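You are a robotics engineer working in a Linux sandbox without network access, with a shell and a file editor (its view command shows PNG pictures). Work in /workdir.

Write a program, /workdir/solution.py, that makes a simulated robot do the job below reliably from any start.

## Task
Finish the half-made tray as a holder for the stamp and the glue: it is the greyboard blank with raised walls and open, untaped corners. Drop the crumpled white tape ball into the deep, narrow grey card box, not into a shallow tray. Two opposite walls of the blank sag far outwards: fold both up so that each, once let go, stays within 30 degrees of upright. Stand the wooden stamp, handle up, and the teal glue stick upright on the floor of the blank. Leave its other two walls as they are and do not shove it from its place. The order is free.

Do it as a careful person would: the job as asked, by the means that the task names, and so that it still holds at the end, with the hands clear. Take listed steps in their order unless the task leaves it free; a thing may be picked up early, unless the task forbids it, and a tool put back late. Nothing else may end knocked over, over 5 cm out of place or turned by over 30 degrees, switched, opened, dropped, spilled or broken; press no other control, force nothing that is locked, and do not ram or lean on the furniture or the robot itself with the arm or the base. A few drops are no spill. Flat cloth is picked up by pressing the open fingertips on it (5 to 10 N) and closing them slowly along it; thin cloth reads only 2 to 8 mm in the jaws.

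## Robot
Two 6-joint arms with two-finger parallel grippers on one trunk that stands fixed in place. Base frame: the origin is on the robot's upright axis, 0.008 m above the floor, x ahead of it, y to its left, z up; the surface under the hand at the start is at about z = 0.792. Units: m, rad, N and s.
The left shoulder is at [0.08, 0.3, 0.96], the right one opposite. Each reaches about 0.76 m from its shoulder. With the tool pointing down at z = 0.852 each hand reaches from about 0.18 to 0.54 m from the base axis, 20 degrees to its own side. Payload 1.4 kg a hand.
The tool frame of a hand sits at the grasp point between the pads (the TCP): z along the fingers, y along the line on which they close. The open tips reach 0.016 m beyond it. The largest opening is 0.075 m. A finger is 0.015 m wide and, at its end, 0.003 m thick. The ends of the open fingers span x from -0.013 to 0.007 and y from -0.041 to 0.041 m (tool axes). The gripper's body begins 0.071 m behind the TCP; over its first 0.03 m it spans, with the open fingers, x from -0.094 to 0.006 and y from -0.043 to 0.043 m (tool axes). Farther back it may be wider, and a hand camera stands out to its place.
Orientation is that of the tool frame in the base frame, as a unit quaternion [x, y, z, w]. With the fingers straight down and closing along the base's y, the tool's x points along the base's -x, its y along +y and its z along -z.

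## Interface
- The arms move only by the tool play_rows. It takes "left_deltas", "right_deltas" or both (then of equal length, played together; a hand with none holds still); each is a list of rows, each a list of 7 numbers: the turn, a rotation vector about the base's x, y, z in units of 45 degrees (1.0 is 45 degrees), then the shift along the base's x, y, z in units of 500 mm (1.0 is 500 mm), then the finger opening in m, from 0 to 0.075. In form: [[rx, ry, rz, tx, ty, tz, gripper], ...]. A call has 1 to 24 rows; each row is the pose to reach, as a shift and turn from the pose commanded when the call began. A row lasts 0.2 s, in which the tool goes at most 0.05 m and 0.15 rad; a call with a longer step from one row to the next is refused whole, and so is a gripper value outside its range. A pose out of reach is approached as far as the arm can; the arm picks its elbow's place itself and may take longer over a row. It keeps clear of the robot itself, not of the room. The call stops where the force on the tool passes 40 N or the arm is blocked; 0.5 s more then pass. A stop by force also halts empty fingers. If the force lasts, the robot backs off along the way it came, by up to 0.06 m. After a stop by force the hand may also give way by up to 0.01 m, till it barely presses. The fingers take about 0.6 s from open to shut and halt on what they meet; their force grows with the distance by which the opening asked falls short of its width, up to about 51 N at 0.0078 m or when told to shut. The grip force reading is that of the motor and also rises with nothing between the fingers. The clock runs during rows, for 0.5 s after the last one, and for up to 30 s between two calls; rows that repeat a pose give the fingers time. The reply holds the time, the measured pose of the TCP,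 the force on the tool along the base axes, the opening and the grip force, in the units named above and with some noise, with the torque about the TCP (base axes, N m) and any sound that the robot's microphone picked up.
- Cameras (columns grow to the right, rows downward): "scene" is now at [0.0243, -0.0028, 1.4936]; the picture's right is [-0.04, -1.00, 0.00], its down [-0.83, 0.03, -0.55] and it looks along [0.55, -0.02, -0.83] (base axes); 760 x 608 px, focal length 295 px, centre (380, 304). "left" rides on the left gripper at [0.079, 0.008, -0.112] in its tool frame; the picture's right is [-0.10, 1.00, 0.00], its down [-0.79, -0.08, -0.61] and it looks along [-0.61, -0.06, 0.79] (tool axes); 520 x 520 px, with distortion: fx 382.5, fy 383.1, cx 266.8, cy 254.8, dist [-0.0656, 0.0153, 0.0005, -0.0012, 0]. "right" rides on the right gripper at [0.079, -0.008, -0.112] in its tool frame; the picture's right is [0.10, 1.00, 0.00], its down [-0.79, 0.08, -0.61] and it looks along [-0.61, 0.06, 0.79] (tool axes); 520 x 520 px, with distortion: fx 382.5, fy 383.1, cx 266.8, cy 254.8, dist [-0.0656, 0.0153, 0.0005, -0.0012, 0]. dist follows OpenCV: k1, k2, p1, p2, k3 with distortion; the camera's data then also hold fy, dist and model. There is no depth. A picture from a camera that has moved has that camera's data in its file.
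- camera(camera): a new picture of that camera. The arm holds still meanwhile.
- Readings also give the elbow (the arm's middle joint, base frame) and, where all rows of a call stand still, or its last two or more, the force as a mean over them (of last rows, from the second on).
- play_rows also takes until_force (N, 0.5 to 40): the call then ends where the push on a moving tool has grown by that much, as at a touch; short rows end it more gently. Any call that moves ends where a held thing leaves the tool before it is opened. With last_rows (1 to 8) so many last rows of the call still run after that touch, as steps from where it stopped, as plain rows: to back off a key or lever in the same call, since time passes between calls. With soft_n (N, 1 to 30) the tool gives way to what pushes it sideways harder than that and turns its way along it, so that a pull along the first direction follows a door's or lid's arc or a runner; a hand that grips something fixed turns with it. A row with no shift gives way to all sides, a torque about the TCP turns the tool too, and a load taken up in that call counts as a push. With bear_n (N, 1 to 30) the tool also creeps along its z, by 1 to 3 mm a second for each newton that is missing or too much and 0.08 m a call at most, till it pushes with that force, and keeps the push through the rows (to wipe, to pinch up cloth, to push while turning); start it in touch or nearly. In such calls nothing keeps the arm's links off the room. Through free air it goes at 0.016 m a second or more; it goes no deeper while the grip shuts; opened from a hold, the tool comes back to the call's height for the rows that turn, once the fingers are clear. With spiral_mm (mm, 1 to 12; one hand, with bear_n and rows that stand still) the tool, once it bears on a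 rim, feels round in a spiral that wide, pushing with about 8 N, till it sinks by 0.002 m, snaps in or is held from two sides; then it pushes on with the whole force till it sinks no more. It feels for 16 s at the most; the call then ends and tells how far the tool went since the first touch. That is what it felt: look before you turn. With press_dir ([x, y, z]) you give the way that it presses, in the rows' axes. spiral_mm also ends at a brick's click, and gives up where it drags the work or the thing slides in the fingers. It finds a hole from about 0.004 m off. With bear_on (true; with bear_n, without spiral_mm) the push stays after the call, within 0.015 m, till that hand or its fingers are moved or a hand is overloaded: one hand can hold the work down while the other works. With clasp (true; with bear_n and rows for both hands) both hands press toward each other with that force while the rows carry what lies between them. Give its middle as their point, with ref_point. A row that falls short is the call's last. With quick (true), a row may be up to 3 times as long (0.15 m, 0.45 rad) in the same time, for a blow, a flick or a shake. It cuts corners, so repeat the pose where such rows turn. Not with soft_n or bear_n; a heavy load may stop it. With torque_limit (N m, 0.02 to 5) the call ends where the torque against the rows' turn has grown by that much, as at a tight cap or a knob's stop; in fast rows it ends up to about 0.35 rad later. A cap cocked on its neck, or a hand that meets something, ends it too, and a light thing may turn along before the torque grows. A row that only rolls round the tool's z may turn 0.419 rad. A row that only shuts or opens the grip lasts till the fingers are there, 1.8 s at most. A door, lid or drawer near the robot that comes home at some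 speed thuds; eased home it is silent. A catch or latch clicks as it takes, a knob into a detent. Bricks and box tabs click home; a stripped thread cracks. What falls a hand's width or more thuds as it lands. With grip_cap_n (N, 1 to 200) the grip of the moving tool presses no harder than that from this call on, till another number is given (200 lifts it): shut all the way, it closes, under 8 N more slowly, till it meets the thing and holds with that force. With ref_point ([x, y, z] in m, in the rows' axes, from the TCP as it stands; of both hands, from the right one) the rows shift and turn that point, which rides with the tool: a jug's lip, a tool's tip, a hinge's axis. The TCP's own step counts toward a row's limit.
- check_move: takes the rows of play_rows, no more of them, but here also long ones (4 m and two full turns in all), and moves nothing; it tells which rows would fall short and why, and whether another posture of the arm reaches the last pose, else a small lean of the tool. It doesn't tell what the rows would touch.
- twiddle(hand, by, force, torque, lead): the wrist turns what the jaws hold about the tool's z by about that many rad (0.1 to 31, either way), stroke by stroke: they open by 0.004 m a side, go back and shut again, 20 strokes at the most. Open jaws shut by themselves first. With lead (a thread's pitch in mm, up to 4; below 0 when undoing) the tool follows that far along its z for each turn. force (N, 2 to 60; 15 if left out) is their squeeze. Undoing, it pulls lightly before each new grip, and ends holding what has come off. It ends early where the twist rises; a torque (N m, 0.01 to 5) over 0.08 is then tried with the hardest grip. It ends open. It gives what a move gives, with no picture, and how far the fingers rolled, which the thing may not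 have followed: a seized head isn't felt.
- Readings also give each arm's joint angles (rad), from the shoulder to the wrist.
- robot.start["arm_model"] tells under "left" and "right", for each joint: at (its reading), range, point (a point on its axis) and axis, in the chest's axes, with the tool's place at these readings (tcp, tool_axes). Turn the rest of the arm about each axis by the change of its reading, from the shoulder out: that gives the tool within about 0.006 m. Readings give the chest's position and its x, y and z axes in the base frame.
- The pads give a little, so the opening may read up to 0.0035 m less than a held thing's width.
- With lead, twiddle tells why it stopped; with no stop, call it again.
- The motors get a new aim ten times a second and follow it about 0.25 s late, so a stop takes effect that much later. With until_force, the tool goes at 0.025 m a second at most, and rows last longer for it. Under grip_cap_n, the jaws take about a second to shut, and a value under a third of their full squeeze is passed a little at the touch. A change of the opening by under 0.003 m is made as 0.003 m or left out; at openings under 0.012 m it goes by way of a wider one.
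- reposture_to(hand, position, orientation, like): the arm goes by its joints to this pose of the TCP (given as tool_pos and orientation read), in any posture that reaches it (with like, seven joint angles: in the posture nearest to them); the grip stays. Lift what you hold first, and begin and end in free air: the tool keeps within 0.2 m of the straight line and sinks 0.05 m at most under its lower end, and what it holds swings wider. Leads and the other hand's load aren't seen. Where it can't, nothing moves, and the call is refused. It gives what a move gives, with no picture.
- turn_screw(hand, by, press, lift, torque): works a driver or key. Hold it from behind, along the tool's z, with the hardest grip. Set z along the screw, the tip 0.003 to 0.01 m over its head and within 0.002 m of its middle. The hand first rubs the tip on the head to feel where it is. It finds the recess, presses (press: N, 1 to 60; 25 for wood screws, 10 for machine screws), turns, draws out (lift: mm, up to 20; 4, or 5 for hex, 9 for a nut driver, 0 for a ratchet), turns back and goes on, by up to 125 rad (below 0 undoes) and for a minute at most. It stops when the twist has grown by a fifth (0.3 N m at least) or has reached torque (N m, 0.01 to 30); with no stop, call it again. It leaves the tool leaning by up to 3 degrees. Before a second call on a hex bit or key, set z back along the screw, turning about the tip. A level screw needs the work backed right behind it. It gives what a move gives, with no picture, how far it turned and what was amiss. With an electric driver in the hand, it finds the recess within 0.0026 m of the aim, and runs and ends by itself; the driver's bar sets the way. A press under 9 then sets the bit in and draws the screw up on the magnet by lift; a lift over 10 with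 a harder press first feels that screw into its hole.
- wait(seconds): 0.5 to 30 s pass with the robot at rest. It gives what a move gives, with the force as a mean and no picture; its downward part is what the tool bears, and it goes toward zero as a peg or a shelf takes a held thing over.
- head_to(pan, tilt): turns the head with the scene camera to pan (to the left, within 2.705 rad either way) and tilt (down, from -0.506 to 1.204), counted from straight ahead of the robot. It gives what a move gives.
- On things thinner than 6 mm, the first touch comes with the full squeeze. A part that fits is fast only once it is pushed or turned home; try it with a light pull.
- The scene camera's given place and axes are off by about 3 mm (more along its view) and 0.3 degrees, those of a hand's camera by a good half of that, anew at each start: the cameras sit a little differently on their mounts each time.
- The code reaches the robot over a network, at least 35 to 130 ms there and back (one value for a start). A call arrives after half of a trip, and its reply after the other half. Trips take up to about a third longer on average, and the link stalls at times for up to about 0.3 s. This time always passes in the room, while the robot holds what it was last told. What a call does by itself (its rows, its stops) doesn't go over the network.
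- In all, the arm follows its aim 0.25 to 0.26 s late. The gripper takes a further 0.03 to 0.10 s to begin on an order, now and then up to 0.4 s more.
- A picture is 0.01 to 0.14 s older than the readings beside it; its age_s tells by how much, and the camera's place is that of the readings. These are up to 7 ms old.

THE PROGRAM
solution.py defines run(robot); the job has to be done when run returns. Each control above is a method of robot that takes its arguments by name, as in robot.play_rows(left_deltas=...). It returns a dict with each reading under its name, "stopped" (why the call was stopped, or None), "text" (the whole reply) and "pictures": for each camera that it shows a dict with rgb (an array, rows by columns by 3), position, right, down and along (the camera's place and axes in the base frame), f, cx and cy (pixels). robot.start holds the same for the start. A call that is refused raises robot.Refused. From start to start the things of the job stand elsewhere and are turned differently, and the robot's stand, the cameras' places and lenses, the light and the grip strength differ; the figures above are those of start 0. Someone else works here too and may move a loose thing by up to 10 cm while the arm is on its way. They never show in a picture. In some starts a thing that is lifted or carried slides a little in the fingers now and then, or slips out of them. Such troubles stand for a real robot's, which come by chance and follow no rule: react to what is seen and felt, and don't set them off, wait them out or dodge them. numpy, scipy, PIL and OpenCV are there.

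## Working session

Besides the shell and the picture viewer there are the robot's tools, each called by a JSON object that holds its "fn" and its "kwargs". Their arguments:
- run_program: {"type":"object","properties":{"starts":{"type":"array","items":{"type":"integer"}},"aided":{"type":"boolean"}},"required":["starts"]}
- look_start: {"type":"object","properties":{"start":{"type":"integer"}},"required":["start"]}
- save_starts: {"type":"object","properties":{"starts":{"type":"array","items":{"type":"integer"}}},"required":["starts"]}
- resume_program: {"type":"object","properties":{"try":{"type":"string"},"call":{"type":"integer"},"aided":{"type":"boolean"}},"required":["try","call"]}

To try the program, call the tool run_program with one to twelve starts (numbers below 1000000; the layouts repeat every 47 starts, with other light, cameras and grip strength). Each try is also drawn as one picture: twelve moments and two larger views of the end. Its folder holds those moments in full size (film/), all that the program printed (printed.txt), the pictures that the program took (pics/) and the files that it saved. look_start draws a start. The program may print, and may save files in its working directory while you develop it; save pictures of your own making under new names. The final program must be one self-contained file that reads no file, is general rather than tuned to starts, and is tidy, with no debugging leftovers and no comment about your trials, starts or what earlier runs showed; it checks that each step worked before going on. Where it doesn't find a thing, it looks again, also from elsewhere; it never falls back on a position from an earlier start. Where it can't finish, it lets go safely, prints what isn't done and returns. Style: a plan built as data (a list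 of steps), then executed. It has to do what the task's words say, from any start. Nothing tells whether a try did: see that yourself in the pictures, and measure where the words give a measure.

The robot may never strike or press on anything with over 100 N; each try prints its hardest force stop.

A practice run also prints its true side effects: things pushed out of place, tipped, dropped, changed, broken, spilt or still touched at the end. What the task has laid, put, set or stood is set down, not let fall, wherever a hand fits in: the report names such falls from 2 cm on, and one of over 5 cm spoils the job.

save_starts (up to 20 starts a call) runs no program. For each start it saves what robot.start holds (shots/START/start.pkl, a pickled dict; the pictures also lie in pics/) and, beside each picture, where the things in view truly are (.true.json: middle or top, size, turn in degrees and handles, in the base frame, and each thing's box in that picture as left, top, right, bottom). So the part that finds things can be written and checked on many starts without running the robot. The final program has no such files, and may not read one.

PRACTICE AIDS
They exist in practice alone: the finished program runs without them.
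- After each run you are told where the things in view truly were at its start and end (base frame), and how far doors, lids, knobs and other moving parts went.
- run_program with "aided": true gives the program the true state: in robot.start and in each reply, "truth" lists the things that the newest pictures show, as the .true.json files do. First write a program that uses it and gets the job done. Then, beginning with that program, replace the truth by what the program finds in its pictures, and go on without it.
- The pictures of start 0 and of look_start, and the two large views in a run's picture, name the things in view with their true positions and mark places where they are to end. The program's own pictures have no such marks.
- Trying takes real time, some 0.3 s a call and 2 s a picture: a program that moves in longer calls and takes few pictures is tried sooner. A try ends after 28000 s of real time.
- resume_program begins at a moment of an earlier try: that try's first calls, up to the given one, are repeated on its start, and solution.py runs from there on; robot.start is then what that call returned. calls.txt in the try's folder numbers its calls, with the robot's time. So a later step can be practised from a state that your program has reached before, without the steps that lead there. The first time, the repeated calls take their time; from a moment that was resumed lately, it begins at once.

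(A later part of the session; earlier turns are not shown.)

View /tmp/inc.png

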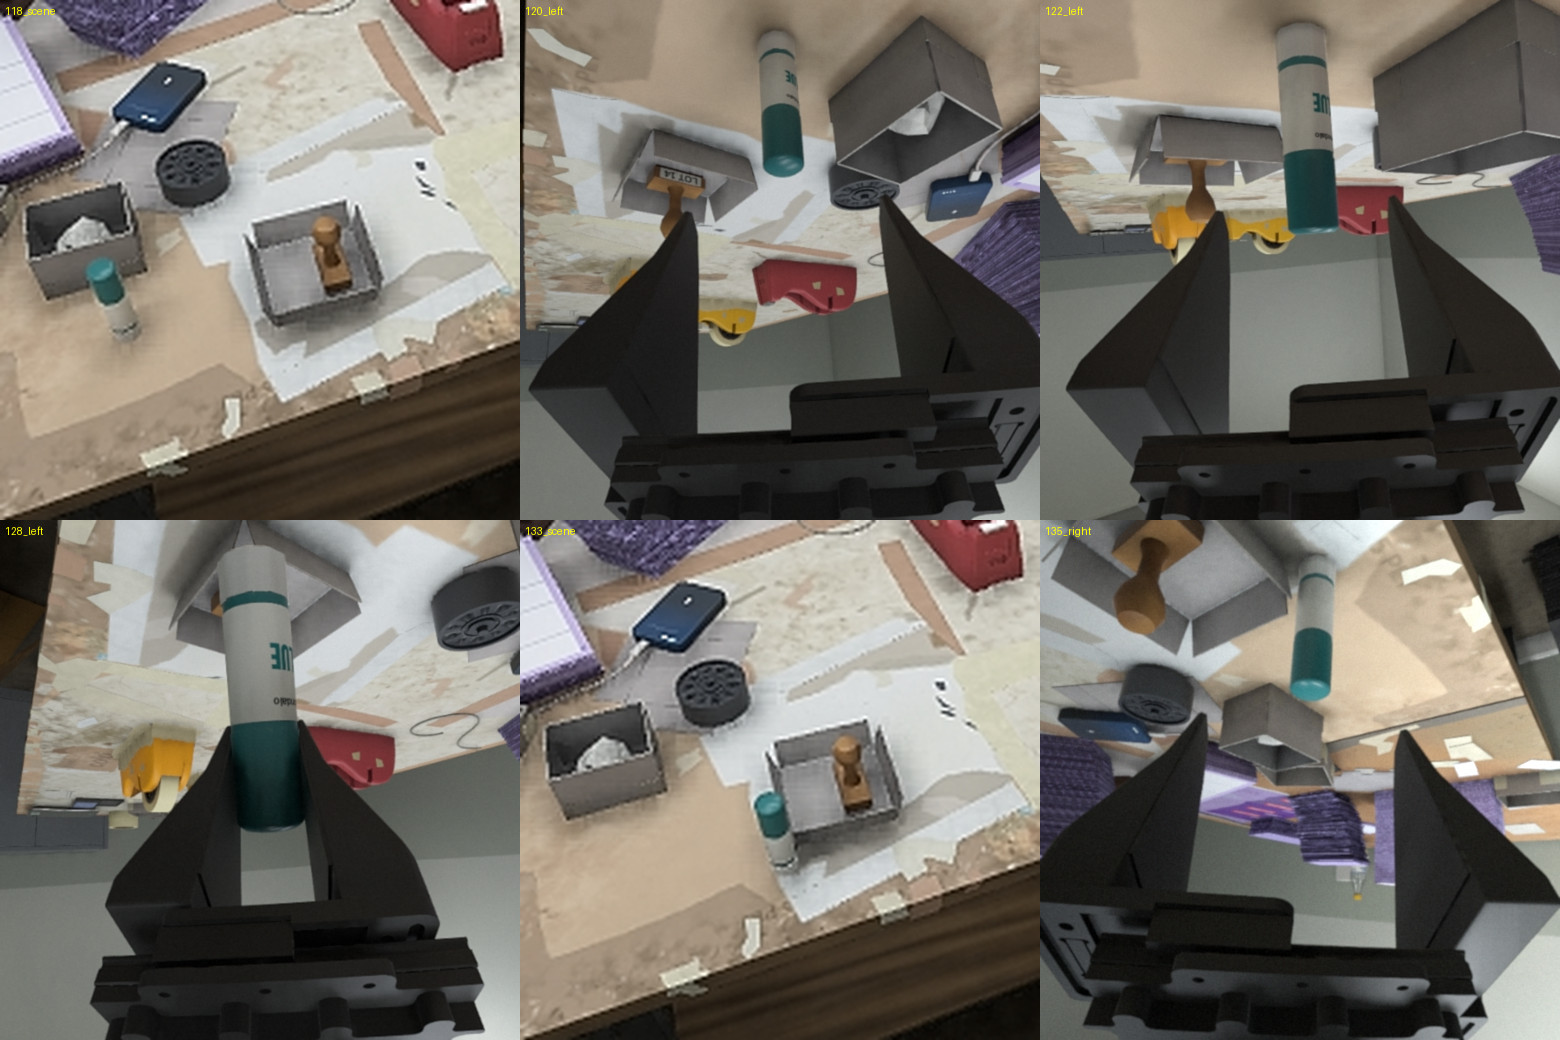

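View /workdir/runs/033_start310011/film.png

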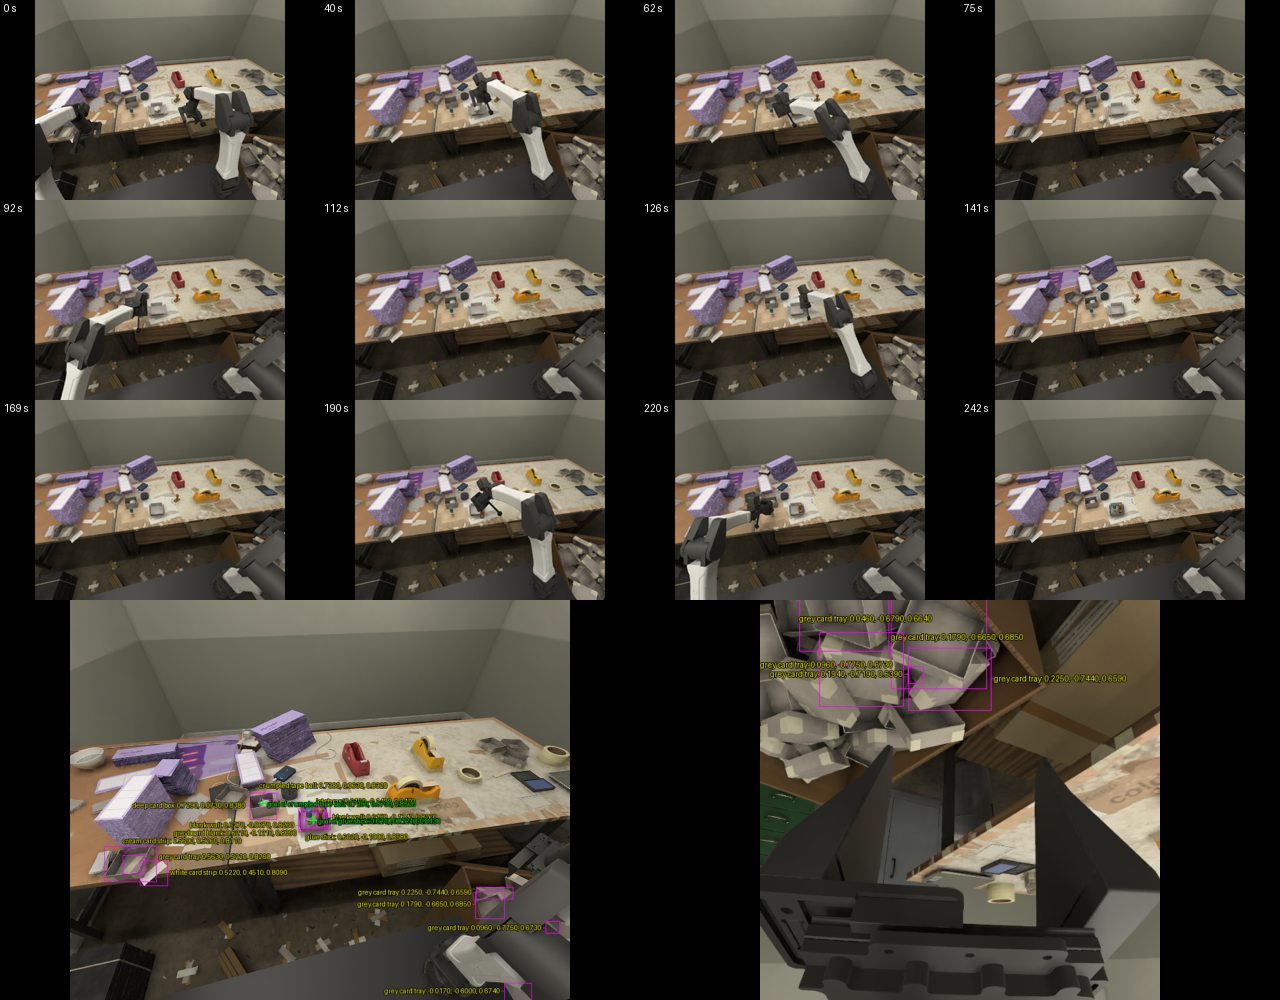

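```bash
cd /workdir && for n in 122_left 128_left; do cat runs/033_start310006/pics/$n.json; echo; done; grep -n "check_hold" solution.py; sed -n 830,860p solution.py; grep -n "^def \|^class \|    def " task.py; ls runs/033_start310006/film
```

```text
{"position": [0.4989, 0.263, 0.902], "right": [0.8477, 0.5282, 0.0485], "down": [-0.0577, 0.0008, 0.9984], "along": [0.5273, -0.8491, 0.0312], "f": 382.5, "cx": 266.8, "cy": 254.8, "fy": 383.1, "dist": [-0.0656, 0.0153, 0.0005, -0.0012, 0], "model": "radial", "age_s": 0.021}
{"position": [0.4432, 0.1322, 1.0174], "right": [0.8054, 0.5912, 0.0429], "down": [0.0953, -0.2007, 0.975], "along": [0.585, -0.7811, -0.218], "f": 382.5, "cx": 266.8, "cy": 254.8, "fy": 383.1, "dist": [-0.0656, 0.0153, 0.0005, -0.0012, 0], "model": "radial", "age_s": 0.015}
784:        self.check_hold()
824:    def check_hold(self):
834:        self.check_hold()
    def take(self, thing):
        self.grip(0, thing.squeeze)
        thing.came_from, grasp = thing.pose, inv(thing.pose) @ self.pose
        self.held, self.grasp = thing, grasp @ pose(Y * carried(inv(grasp), Z * thing.hold)[0])
        self.check_hold()

    def let_go(self):
        self.grip(self.part_with().release)


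# ------------------------------------------------------------------ finding ways

TABLE = 0.80            # the table's rough height, until a hand's camera has measured it
BLOCKED = 100           # the cost of a way on which the hand would touch something
LIFT = 48 * MM          # takes a thing over the blank's walls or the box's rim
FOLD_GAPE = 36 * MM     # takes in a sagging wall from its crease to its edge
DOWN = about(Y, np.pi)


def slants(headings, tilts):
    """Orientations of the hand with its jaws level, its fingers tilted from straight down towards a heading."""
    return (about(Z, headings)[:, None] @ about(Y, -np.asarray(tilts)) @ DOWN).reshape(-1, 4, 4)


SLANTS = slants(np.arange(0, 360, 10) * DEG, np.arange(0, 91, 5) * DEG)
ALL_SLANTS = slants(np.arange(0, 360, 10) * DEG, np.arange(-150, 151, 10) * DEG)


def choices(*factors):
    """All products of one pose from each factor, and their costs. A factor is (poses, costs)."""
    poses, costs = np.eye(4)[None], np.zeros(1)
10:class NoWay(Trouble):
15:def reported():
22:class Worker:
25:    def __init__(self, robot):
32:    def begin(self):
39:    def park(self, arm):
44:    def take_turn(self, arm):
50:    def travel(self, arm, goal, opening=None):
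55:    def inspect(self, arm, thing, like=None):
67:    def nearest(self, thing):
70:    def require(self, *things):
83:    def choose(self, arms, way, what):
91:    def pick(self, thing, targets):
93:        def way(arm):
110:    def target_for(self, arm, targets):
111:        def way(arm):
116:    def set_down(self, arm, target, holder=None):
121:        def over(height):
142:    def clear(self, arm):
153:    def let_down(self, arm):
164:    def attempt(self, skill, subject):
176:    def make_way(self, way, subject):
178:        def cost_with(thing, elsewhere):
195:    def carry(self, thing, holder, targets):
207:    def bin_ball(self, name):
213:    def binned(self, name):
217:    def stand(self, name):
223:    def standing(self, name):
228:    def fold(self, k):
232:        def way(arm):
235:        def at(hand, outwards, upwards):
267:    def folded(self, k):
283:def run(robot):
00_0s.png
01_38s.png
02_56s.png
03_71s.png
04_89s.png
05_101s.png
06_120s.png
07_140s.png
08_165s.png
09_192s.png
10_223s.png
11_237s.png
```

```bash
cd /workdir && cat task.py
```

```text
from eyes import *


# ------------------------------------------------------------------ working

FOLD_SQUEEZE = 14       # too light to flick the blank away
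UPRIGHT = 64 * DEG      # a wall at this angle is safely within 30 degrees of upright


class NoWay(Trouble):
    """Neither hand can do this as the things now stand."""


@contextlib.contextmanager
def reported():
    try:
        yield
    except Trouble as trouble:
        print(f"Trouble: {trouble}.")


class Worker:
    """The skills that the plan's steps call on, and the checks that tell whether a step is done."""

    def __init__(self, robot):
        self.robot, self.bench = robot, Bench()
        self.arms = [Arm(robot, "left"), Arm(robot, "right")]
        self.eyes = Eyes(robot, self.bench, self.arms)
        self.busy = None        # the arm that is over the work
        self.creased = set()    # the walls that have been pinched upright

    def begin(self):
        for arm in self.arms:
            with reported():
                arm.follow([arm.joints + [0, -0.2, 0, 0, 0, 0]], STEADY)
                self.park(arm)
        self.eyes.survey()

    def park(self, arm):
        """Swing the arm to its own side, out of the head camera's way."""
        yaw = bearing(self.eyes.work - arm.linkage.origin) + np.sign(arm.linkage.origin[1]) * 85 * DEG
        arm.follow(self.bench.route(arm, [yaw, -0.25, 1.75, 1.25, 0, 0]), FAST)

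    def take_turn(self, arm):
        """Let only this arm, or none, be over the work."""
        if self.busy and self.busy is not arm:
            self.park(self.busy)
        self.busy = arm

    def travel(self, arm, goal, opening=None):
        self.take_turn(arm)
        openings = opening and [min(arm.jaws, opening), opening, opening]
        arm.follow(self.bench.route(arm, arm.reach(goal)), STEADY if arm.held else FAST, openings)

    def inspect(self, arm, thing, like=None):
        """Bring the hand to where it sees the thing well, and look; follow the thing if it has been moved."""
        if self.bench.blank.seen and not (arm.measured or arm.held):
            self.travel(arm, self.bench.viewpoint(arm, self.bench.blank), WIDE)
            self.eyes.measure(arm)
        for _ in range(2):
            expected = thing.p
            self.travel(arm, self.bench.viewpoint(arm, thing, like), None if arm.held else WIDE)
            self.eyes.look(arm, thing)
            if norm(thing.p - expected) < 0.025:
                break

    def nearest(self, thing):
        return min(self.arms, key=lambda arm: norm(thing.p - arm.linkage.origin))

    def require(self, *things):
        """Search with a hand's camera, spot by spot, for each thing that the head camera did not see."""
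        for thing in things:
            last = thing.p
            for way in [(0, 0), (0, 0.16), (0, -0.16), (0.15, 0), (0.15, 0.16), (0.15, -0.16), (0, 0.32)]:
                if not thing.seen:
                    thing.p = np.r_[(self.eyes.work if last is None else last)[:2] + way, self.bench.table]
                    with contextlib.suppress(Trouble):
                        self.inspect(self.nearest(thing), thing)
            if not thing.seen:
                thing.p = last
                raise Trouble(f"the {thing.name} is nowhere to be seen")

    def choose(self, arms, way, what):
        """The arm with the cheapest way, and that way."""
        ways = [way(arm) for arm in arms]
        best = np.argmin([found[0] for found in ways])
        if ways[best][1] is None:
            raise NoWay(f"there is no way to {what}")
        return arms[best], *ways[best][1:]

    def pick(self, thing, targets):
        """Lift the thing with the hand and the grasp that can best bring it to one of the targets."""
        def way(arm):
            return self.bench.way_to_move(arm, thing, *targets(thing))

        try:
            arm, grasp, _ = self.choose(self.arms, way, f"move the {thing.name}")
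        except NoWay:
            self.inspect(self.nearest(thing), thing)
            arm, grasp, _ = self.choose(self.arms, way, f"move the {thing.name}")
        self.inspect(arm, thing, thing.pose @ grasp)
        _, grasp, _ = self.choose([arm], way, f"move the {thing.name}")
        self.travel(arm, thing.pose @ grasp @ BACK, thing.gape)
        self.eyes.look(arm, thing, close=True)
        arm.move(thing.pose @ grasp, exact=True)
        arm.take(thing)
        arm.move(pose(Z * LIFT) @ arm.pose)
        return arm

    def target_for(self, arm, targets):
        def way(arm):
            return self.bench.way_to_put(arm, arm.held, arm.grasp[None], np.zeros(1), *targets)

        return self.choose([arm], way, f"put the {arm.held.name} down")[2]

    def set_down(self, arm, target, holder=None):
        """Bring the held thing to the target, which follows its holder, if it has one, and let go."""
        thing, holders = arm.held, [holder] if holder else []
        within = holder and inv(holder.pose) @ target

        def over(height):
            return pose(Z * height) @ (holder.pose @ within if holder else target)

        self.travel(arm, over(LIFT) @ arm.grasp)
        self.eyes.look(arm, *holders, close=True)
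        for _ in range(3):
            arm.move(over(26 * MM) @ arm.grasp)
            self.eyes.look(arm, *holders, close=True)
            arm.move(over(18 * MM) @ arm.grasp)
            arm.move(over(-2 * MM) @ arm.grasp, SLOW)
            self.eyes.look(arm)
            aloft = thing.p[2] - place(target)[2]
            if aloft < 4 * MM and thing.R[:, 2] @ target[:3, 2] > np.cos(6 * DEG):
                break
        if holder and aloft > 11 * MM:
            raise Trouble(f"the {thing.name} does not go down")
        arm.let_go()
        if thing is not self.bench.ball:
            thing.pose = over(0)
        arm.withdraw()

    def clear(self, arm):
        """Put what the hand still holds back, or on a bare spot, and take the hand away from the things."""
        if arm.held:
            spots, costs = self.bench.targets_aside(arm.held, self.eyes.head.bare)
            targets = np.vstack([[arm.held.came_from], spots]), np.r_[0, costs + 30], lambda _: 0
            self.set_down(arm, self.target_for(arm, targets))
        elif place(arm.pose)[2] < self.bench.table + 0.1:
            arm.grip(max(arm.opening, FOLD_GAPE))
            arm.withdraw()
        self.take_turn(None)

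    def let_down(self, arm):
        """Take what the hand still holds back if the arm can, lower it until it touches, and let go."""
        if arm.held:
            with reported():
                over = arm.nearly(pose(Z * LIFT) @ arm.held.came_from @ arm.grasp)
                arm.follow(self.bench.route(arm, over), STEADY)
        if arm.held:
            arm.lower(min(hull[:, 2].min() for hull in arm.held.hulls()) - self.bench.table)
            arm.let_go()
            arm.withdraw()

    def attempt(self, skill, subject):
        """Try the skill; then, however it went, free the hand, clear it away and see what has come of it."""
        with reported():
            skill(self, subject)
        for retreat in (self.clear, self.clear, self.let_down, self.clear):
            if self.busy:
                with reported():
                    retreat(self.busy)
        if self.busy:
            raise Trouble(f"the {self.busy.side} hand cannot get clear")
        self.eyes.survey()

    def make_way(self, way, subject):
        """Set the subject of a step, or a thing that is in its way, on a bare spot such that there is a way."""
        def cost_with(thing, elsewhere):
            with thing.imagined(elsewhere):
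                return min(way(arm)[0] for arm in self.arms)

        bench = self.bench
        for thing in sorted(bench.known(bench.blank, bench.box), key=lambda thing: norm(thing.p - subject.p)):
            if thing is subject or cost_with(thing, pose(-Z) @ thing.pose) < BLOCKED:
                onward = remembered(lambda target: 1.2 * max(cost_with(thing, target) - 15, 0),
                                    slice(0 if thing.symmetry else 2, 4))
                targets = *bench.targets_aside(thing, self.eyes.head.bare), onward
                with contextlib.suppress(NoWay):
                    arm = self.pick(thing, lambda _: targets)
                    break
        else:
            raise Trouble(f"nothing can be moved to make way at the {subject.name}")
        self.set_down(arm, self.target_for(arm, targets))

    def carry(self, thing, holder, targets):
        """Move the thing into the holder and look at it there; if there is no way, make one instead."""
        try:
            arm = self.pick(thing, targets)
        except NoWay:
            self.make_way(lambda arm: self.bench.way_to_move(arm, thing, *targets(thing)), thing)
            return
        self.inspect(arm, holder, self.target_for(arm, targets(thing)) @ arm.grasp)
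        self.set_down(arm, self.target_for(arm, targets(thing)), holder)
        self.travel(arm, self.bench.viewpoint(arm, holder, arm.pose), WIDE)
        self.eyes.look(arm, holder, *[thing] * thing.crisp)

    def bin_ball(self, name):
        ball, box = getattr(self.bench, name), self.bench.box
        self.require(self.bench.blank, box, ball)
        if not self.binned(name):
            self.carry(ball, box, self.bench.targets_in_box)

    def binned(self, name):
        ball, box = getattr(self.bench, name), self.bench.box
        return ball.seen and box.seen and norm(ball.p - box.p) < 0.04

    def stand(self, name):
        thing, blank = getattr(self.bench, name), self.bench.blank
        self.require(blank, thing)
        if not self.standing(name):
            self.carry(thing, blank, self.bench.targets_in_blank)

    def standing(self, name):
        thing, blank = getattr(self.bench, name), self.bench.blank
        return (thing.seen and blank.seen and thing.lean < 10 * DEG
                and np.abs(blank.own(thing.p)).max() < blank.half - 8 * MM)

    def fold(self, k):
        """Take the wall between the fingers: as they shut, it rises and lifts the hand a little."""
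        bench, blank, out = self.bench, self.bench.blank, circle(k * np.pi / 2)

        def way(arm):
            return bench.way_to_fold(arm, k)

        def at(hand, outwards, upwards):
            return blank.pose @ pose((out * outwards + Z * upwards) * MM) @ hand

        self.require(blank)
        strayed = blank.p - self.eyes.first_seen.get(blank, blank).p
        self.inspect(min(self.arms, key=lambda arm: way(arm)[0] + norm(blank.p - arm.linkage.origin)),
                     blank, blank.pose @ slants([0], [30 * DEG])[0])
        if self.folded(k):
            return
        try:
            arm, pinch, banked = self.choose([self.busy], way, "fold the wall")
        except NoWay:
            if min(way(arm)[0] for arm in self.arms) >= BLOCKED:
                self.make_way(way, blank)
            return
        self.travel(arm, at(banked, 8, 48), FOLD_GAPE)
        self.eyes.look(arm, blank, close=True)
        arm.move(at(banked, 16, 24))
        arm.move(at(banked, 16, 0), SLOW, exact=True)
        arm.grip(0.026)
        arm.move(at(pinch, 8, 0), SLOW, exact=True)
        arm.grip(0, FOLD_SQUEEZE)
        if arm.opening > 4 * MM:
            arm.move(at(pinch, 6, 10), CREEP)
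        arm.grip(0, FULL_GRIP)
        self.creased.add(k)
        back_home = place(at(pinch, -1, 0)) - place(arm.pose) - strayed * (norm(strayed) < 0.04)
        arm.move(pose(back_home * [1, 1, 0]) @ arm.pose, SLOW, exact=True)
        arm.grip(0.024)
        arm.move(pose(Z * 38 * MM) @ arm.pose)
        self.inspect(arm, blank, arm.pose)

    def folded(self, k):
        blank = self.bench.blank
        return k in self.creased and blank.seen and blank.walls[k] > UPRIGHT


# Each step: what is to be so, the check for it, the skill that makes it so, and what both are about.
PLAN = [
    ("the tape ball is in the deep box", Worker.binned, Worker.bin_ball, "ball"),
    ("the blank's right wall stays up", Worker.folded, Worker.fold, 3),
    ("the blank's left wall stays up", Worker.folded, Worker.fold, 1),
    ("the stamp stands in the blank", Worker.standing, Worker.stand, "stamp"),
    ("the glue stick stands in the blank", Worker.standing, Worker.stand, "glue"),
]
ROUNDS, ATTEMPTS = 2, 4     # a second round mends what a later step has undone


def run(robot):
    worker = Worker(robot)
    with reported():
        worker.begin()
        for _, done, skill, subject in PLAN * ROUNDS:
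            for _ in range(ATTEMPTS):
                if not done(worker, subject):
                    worker.attempt(skill, subject)
    for aim, done, _, subject in PLAN:
        print("Done:" if done(worker, subject) else "NOT done:", aim)
```

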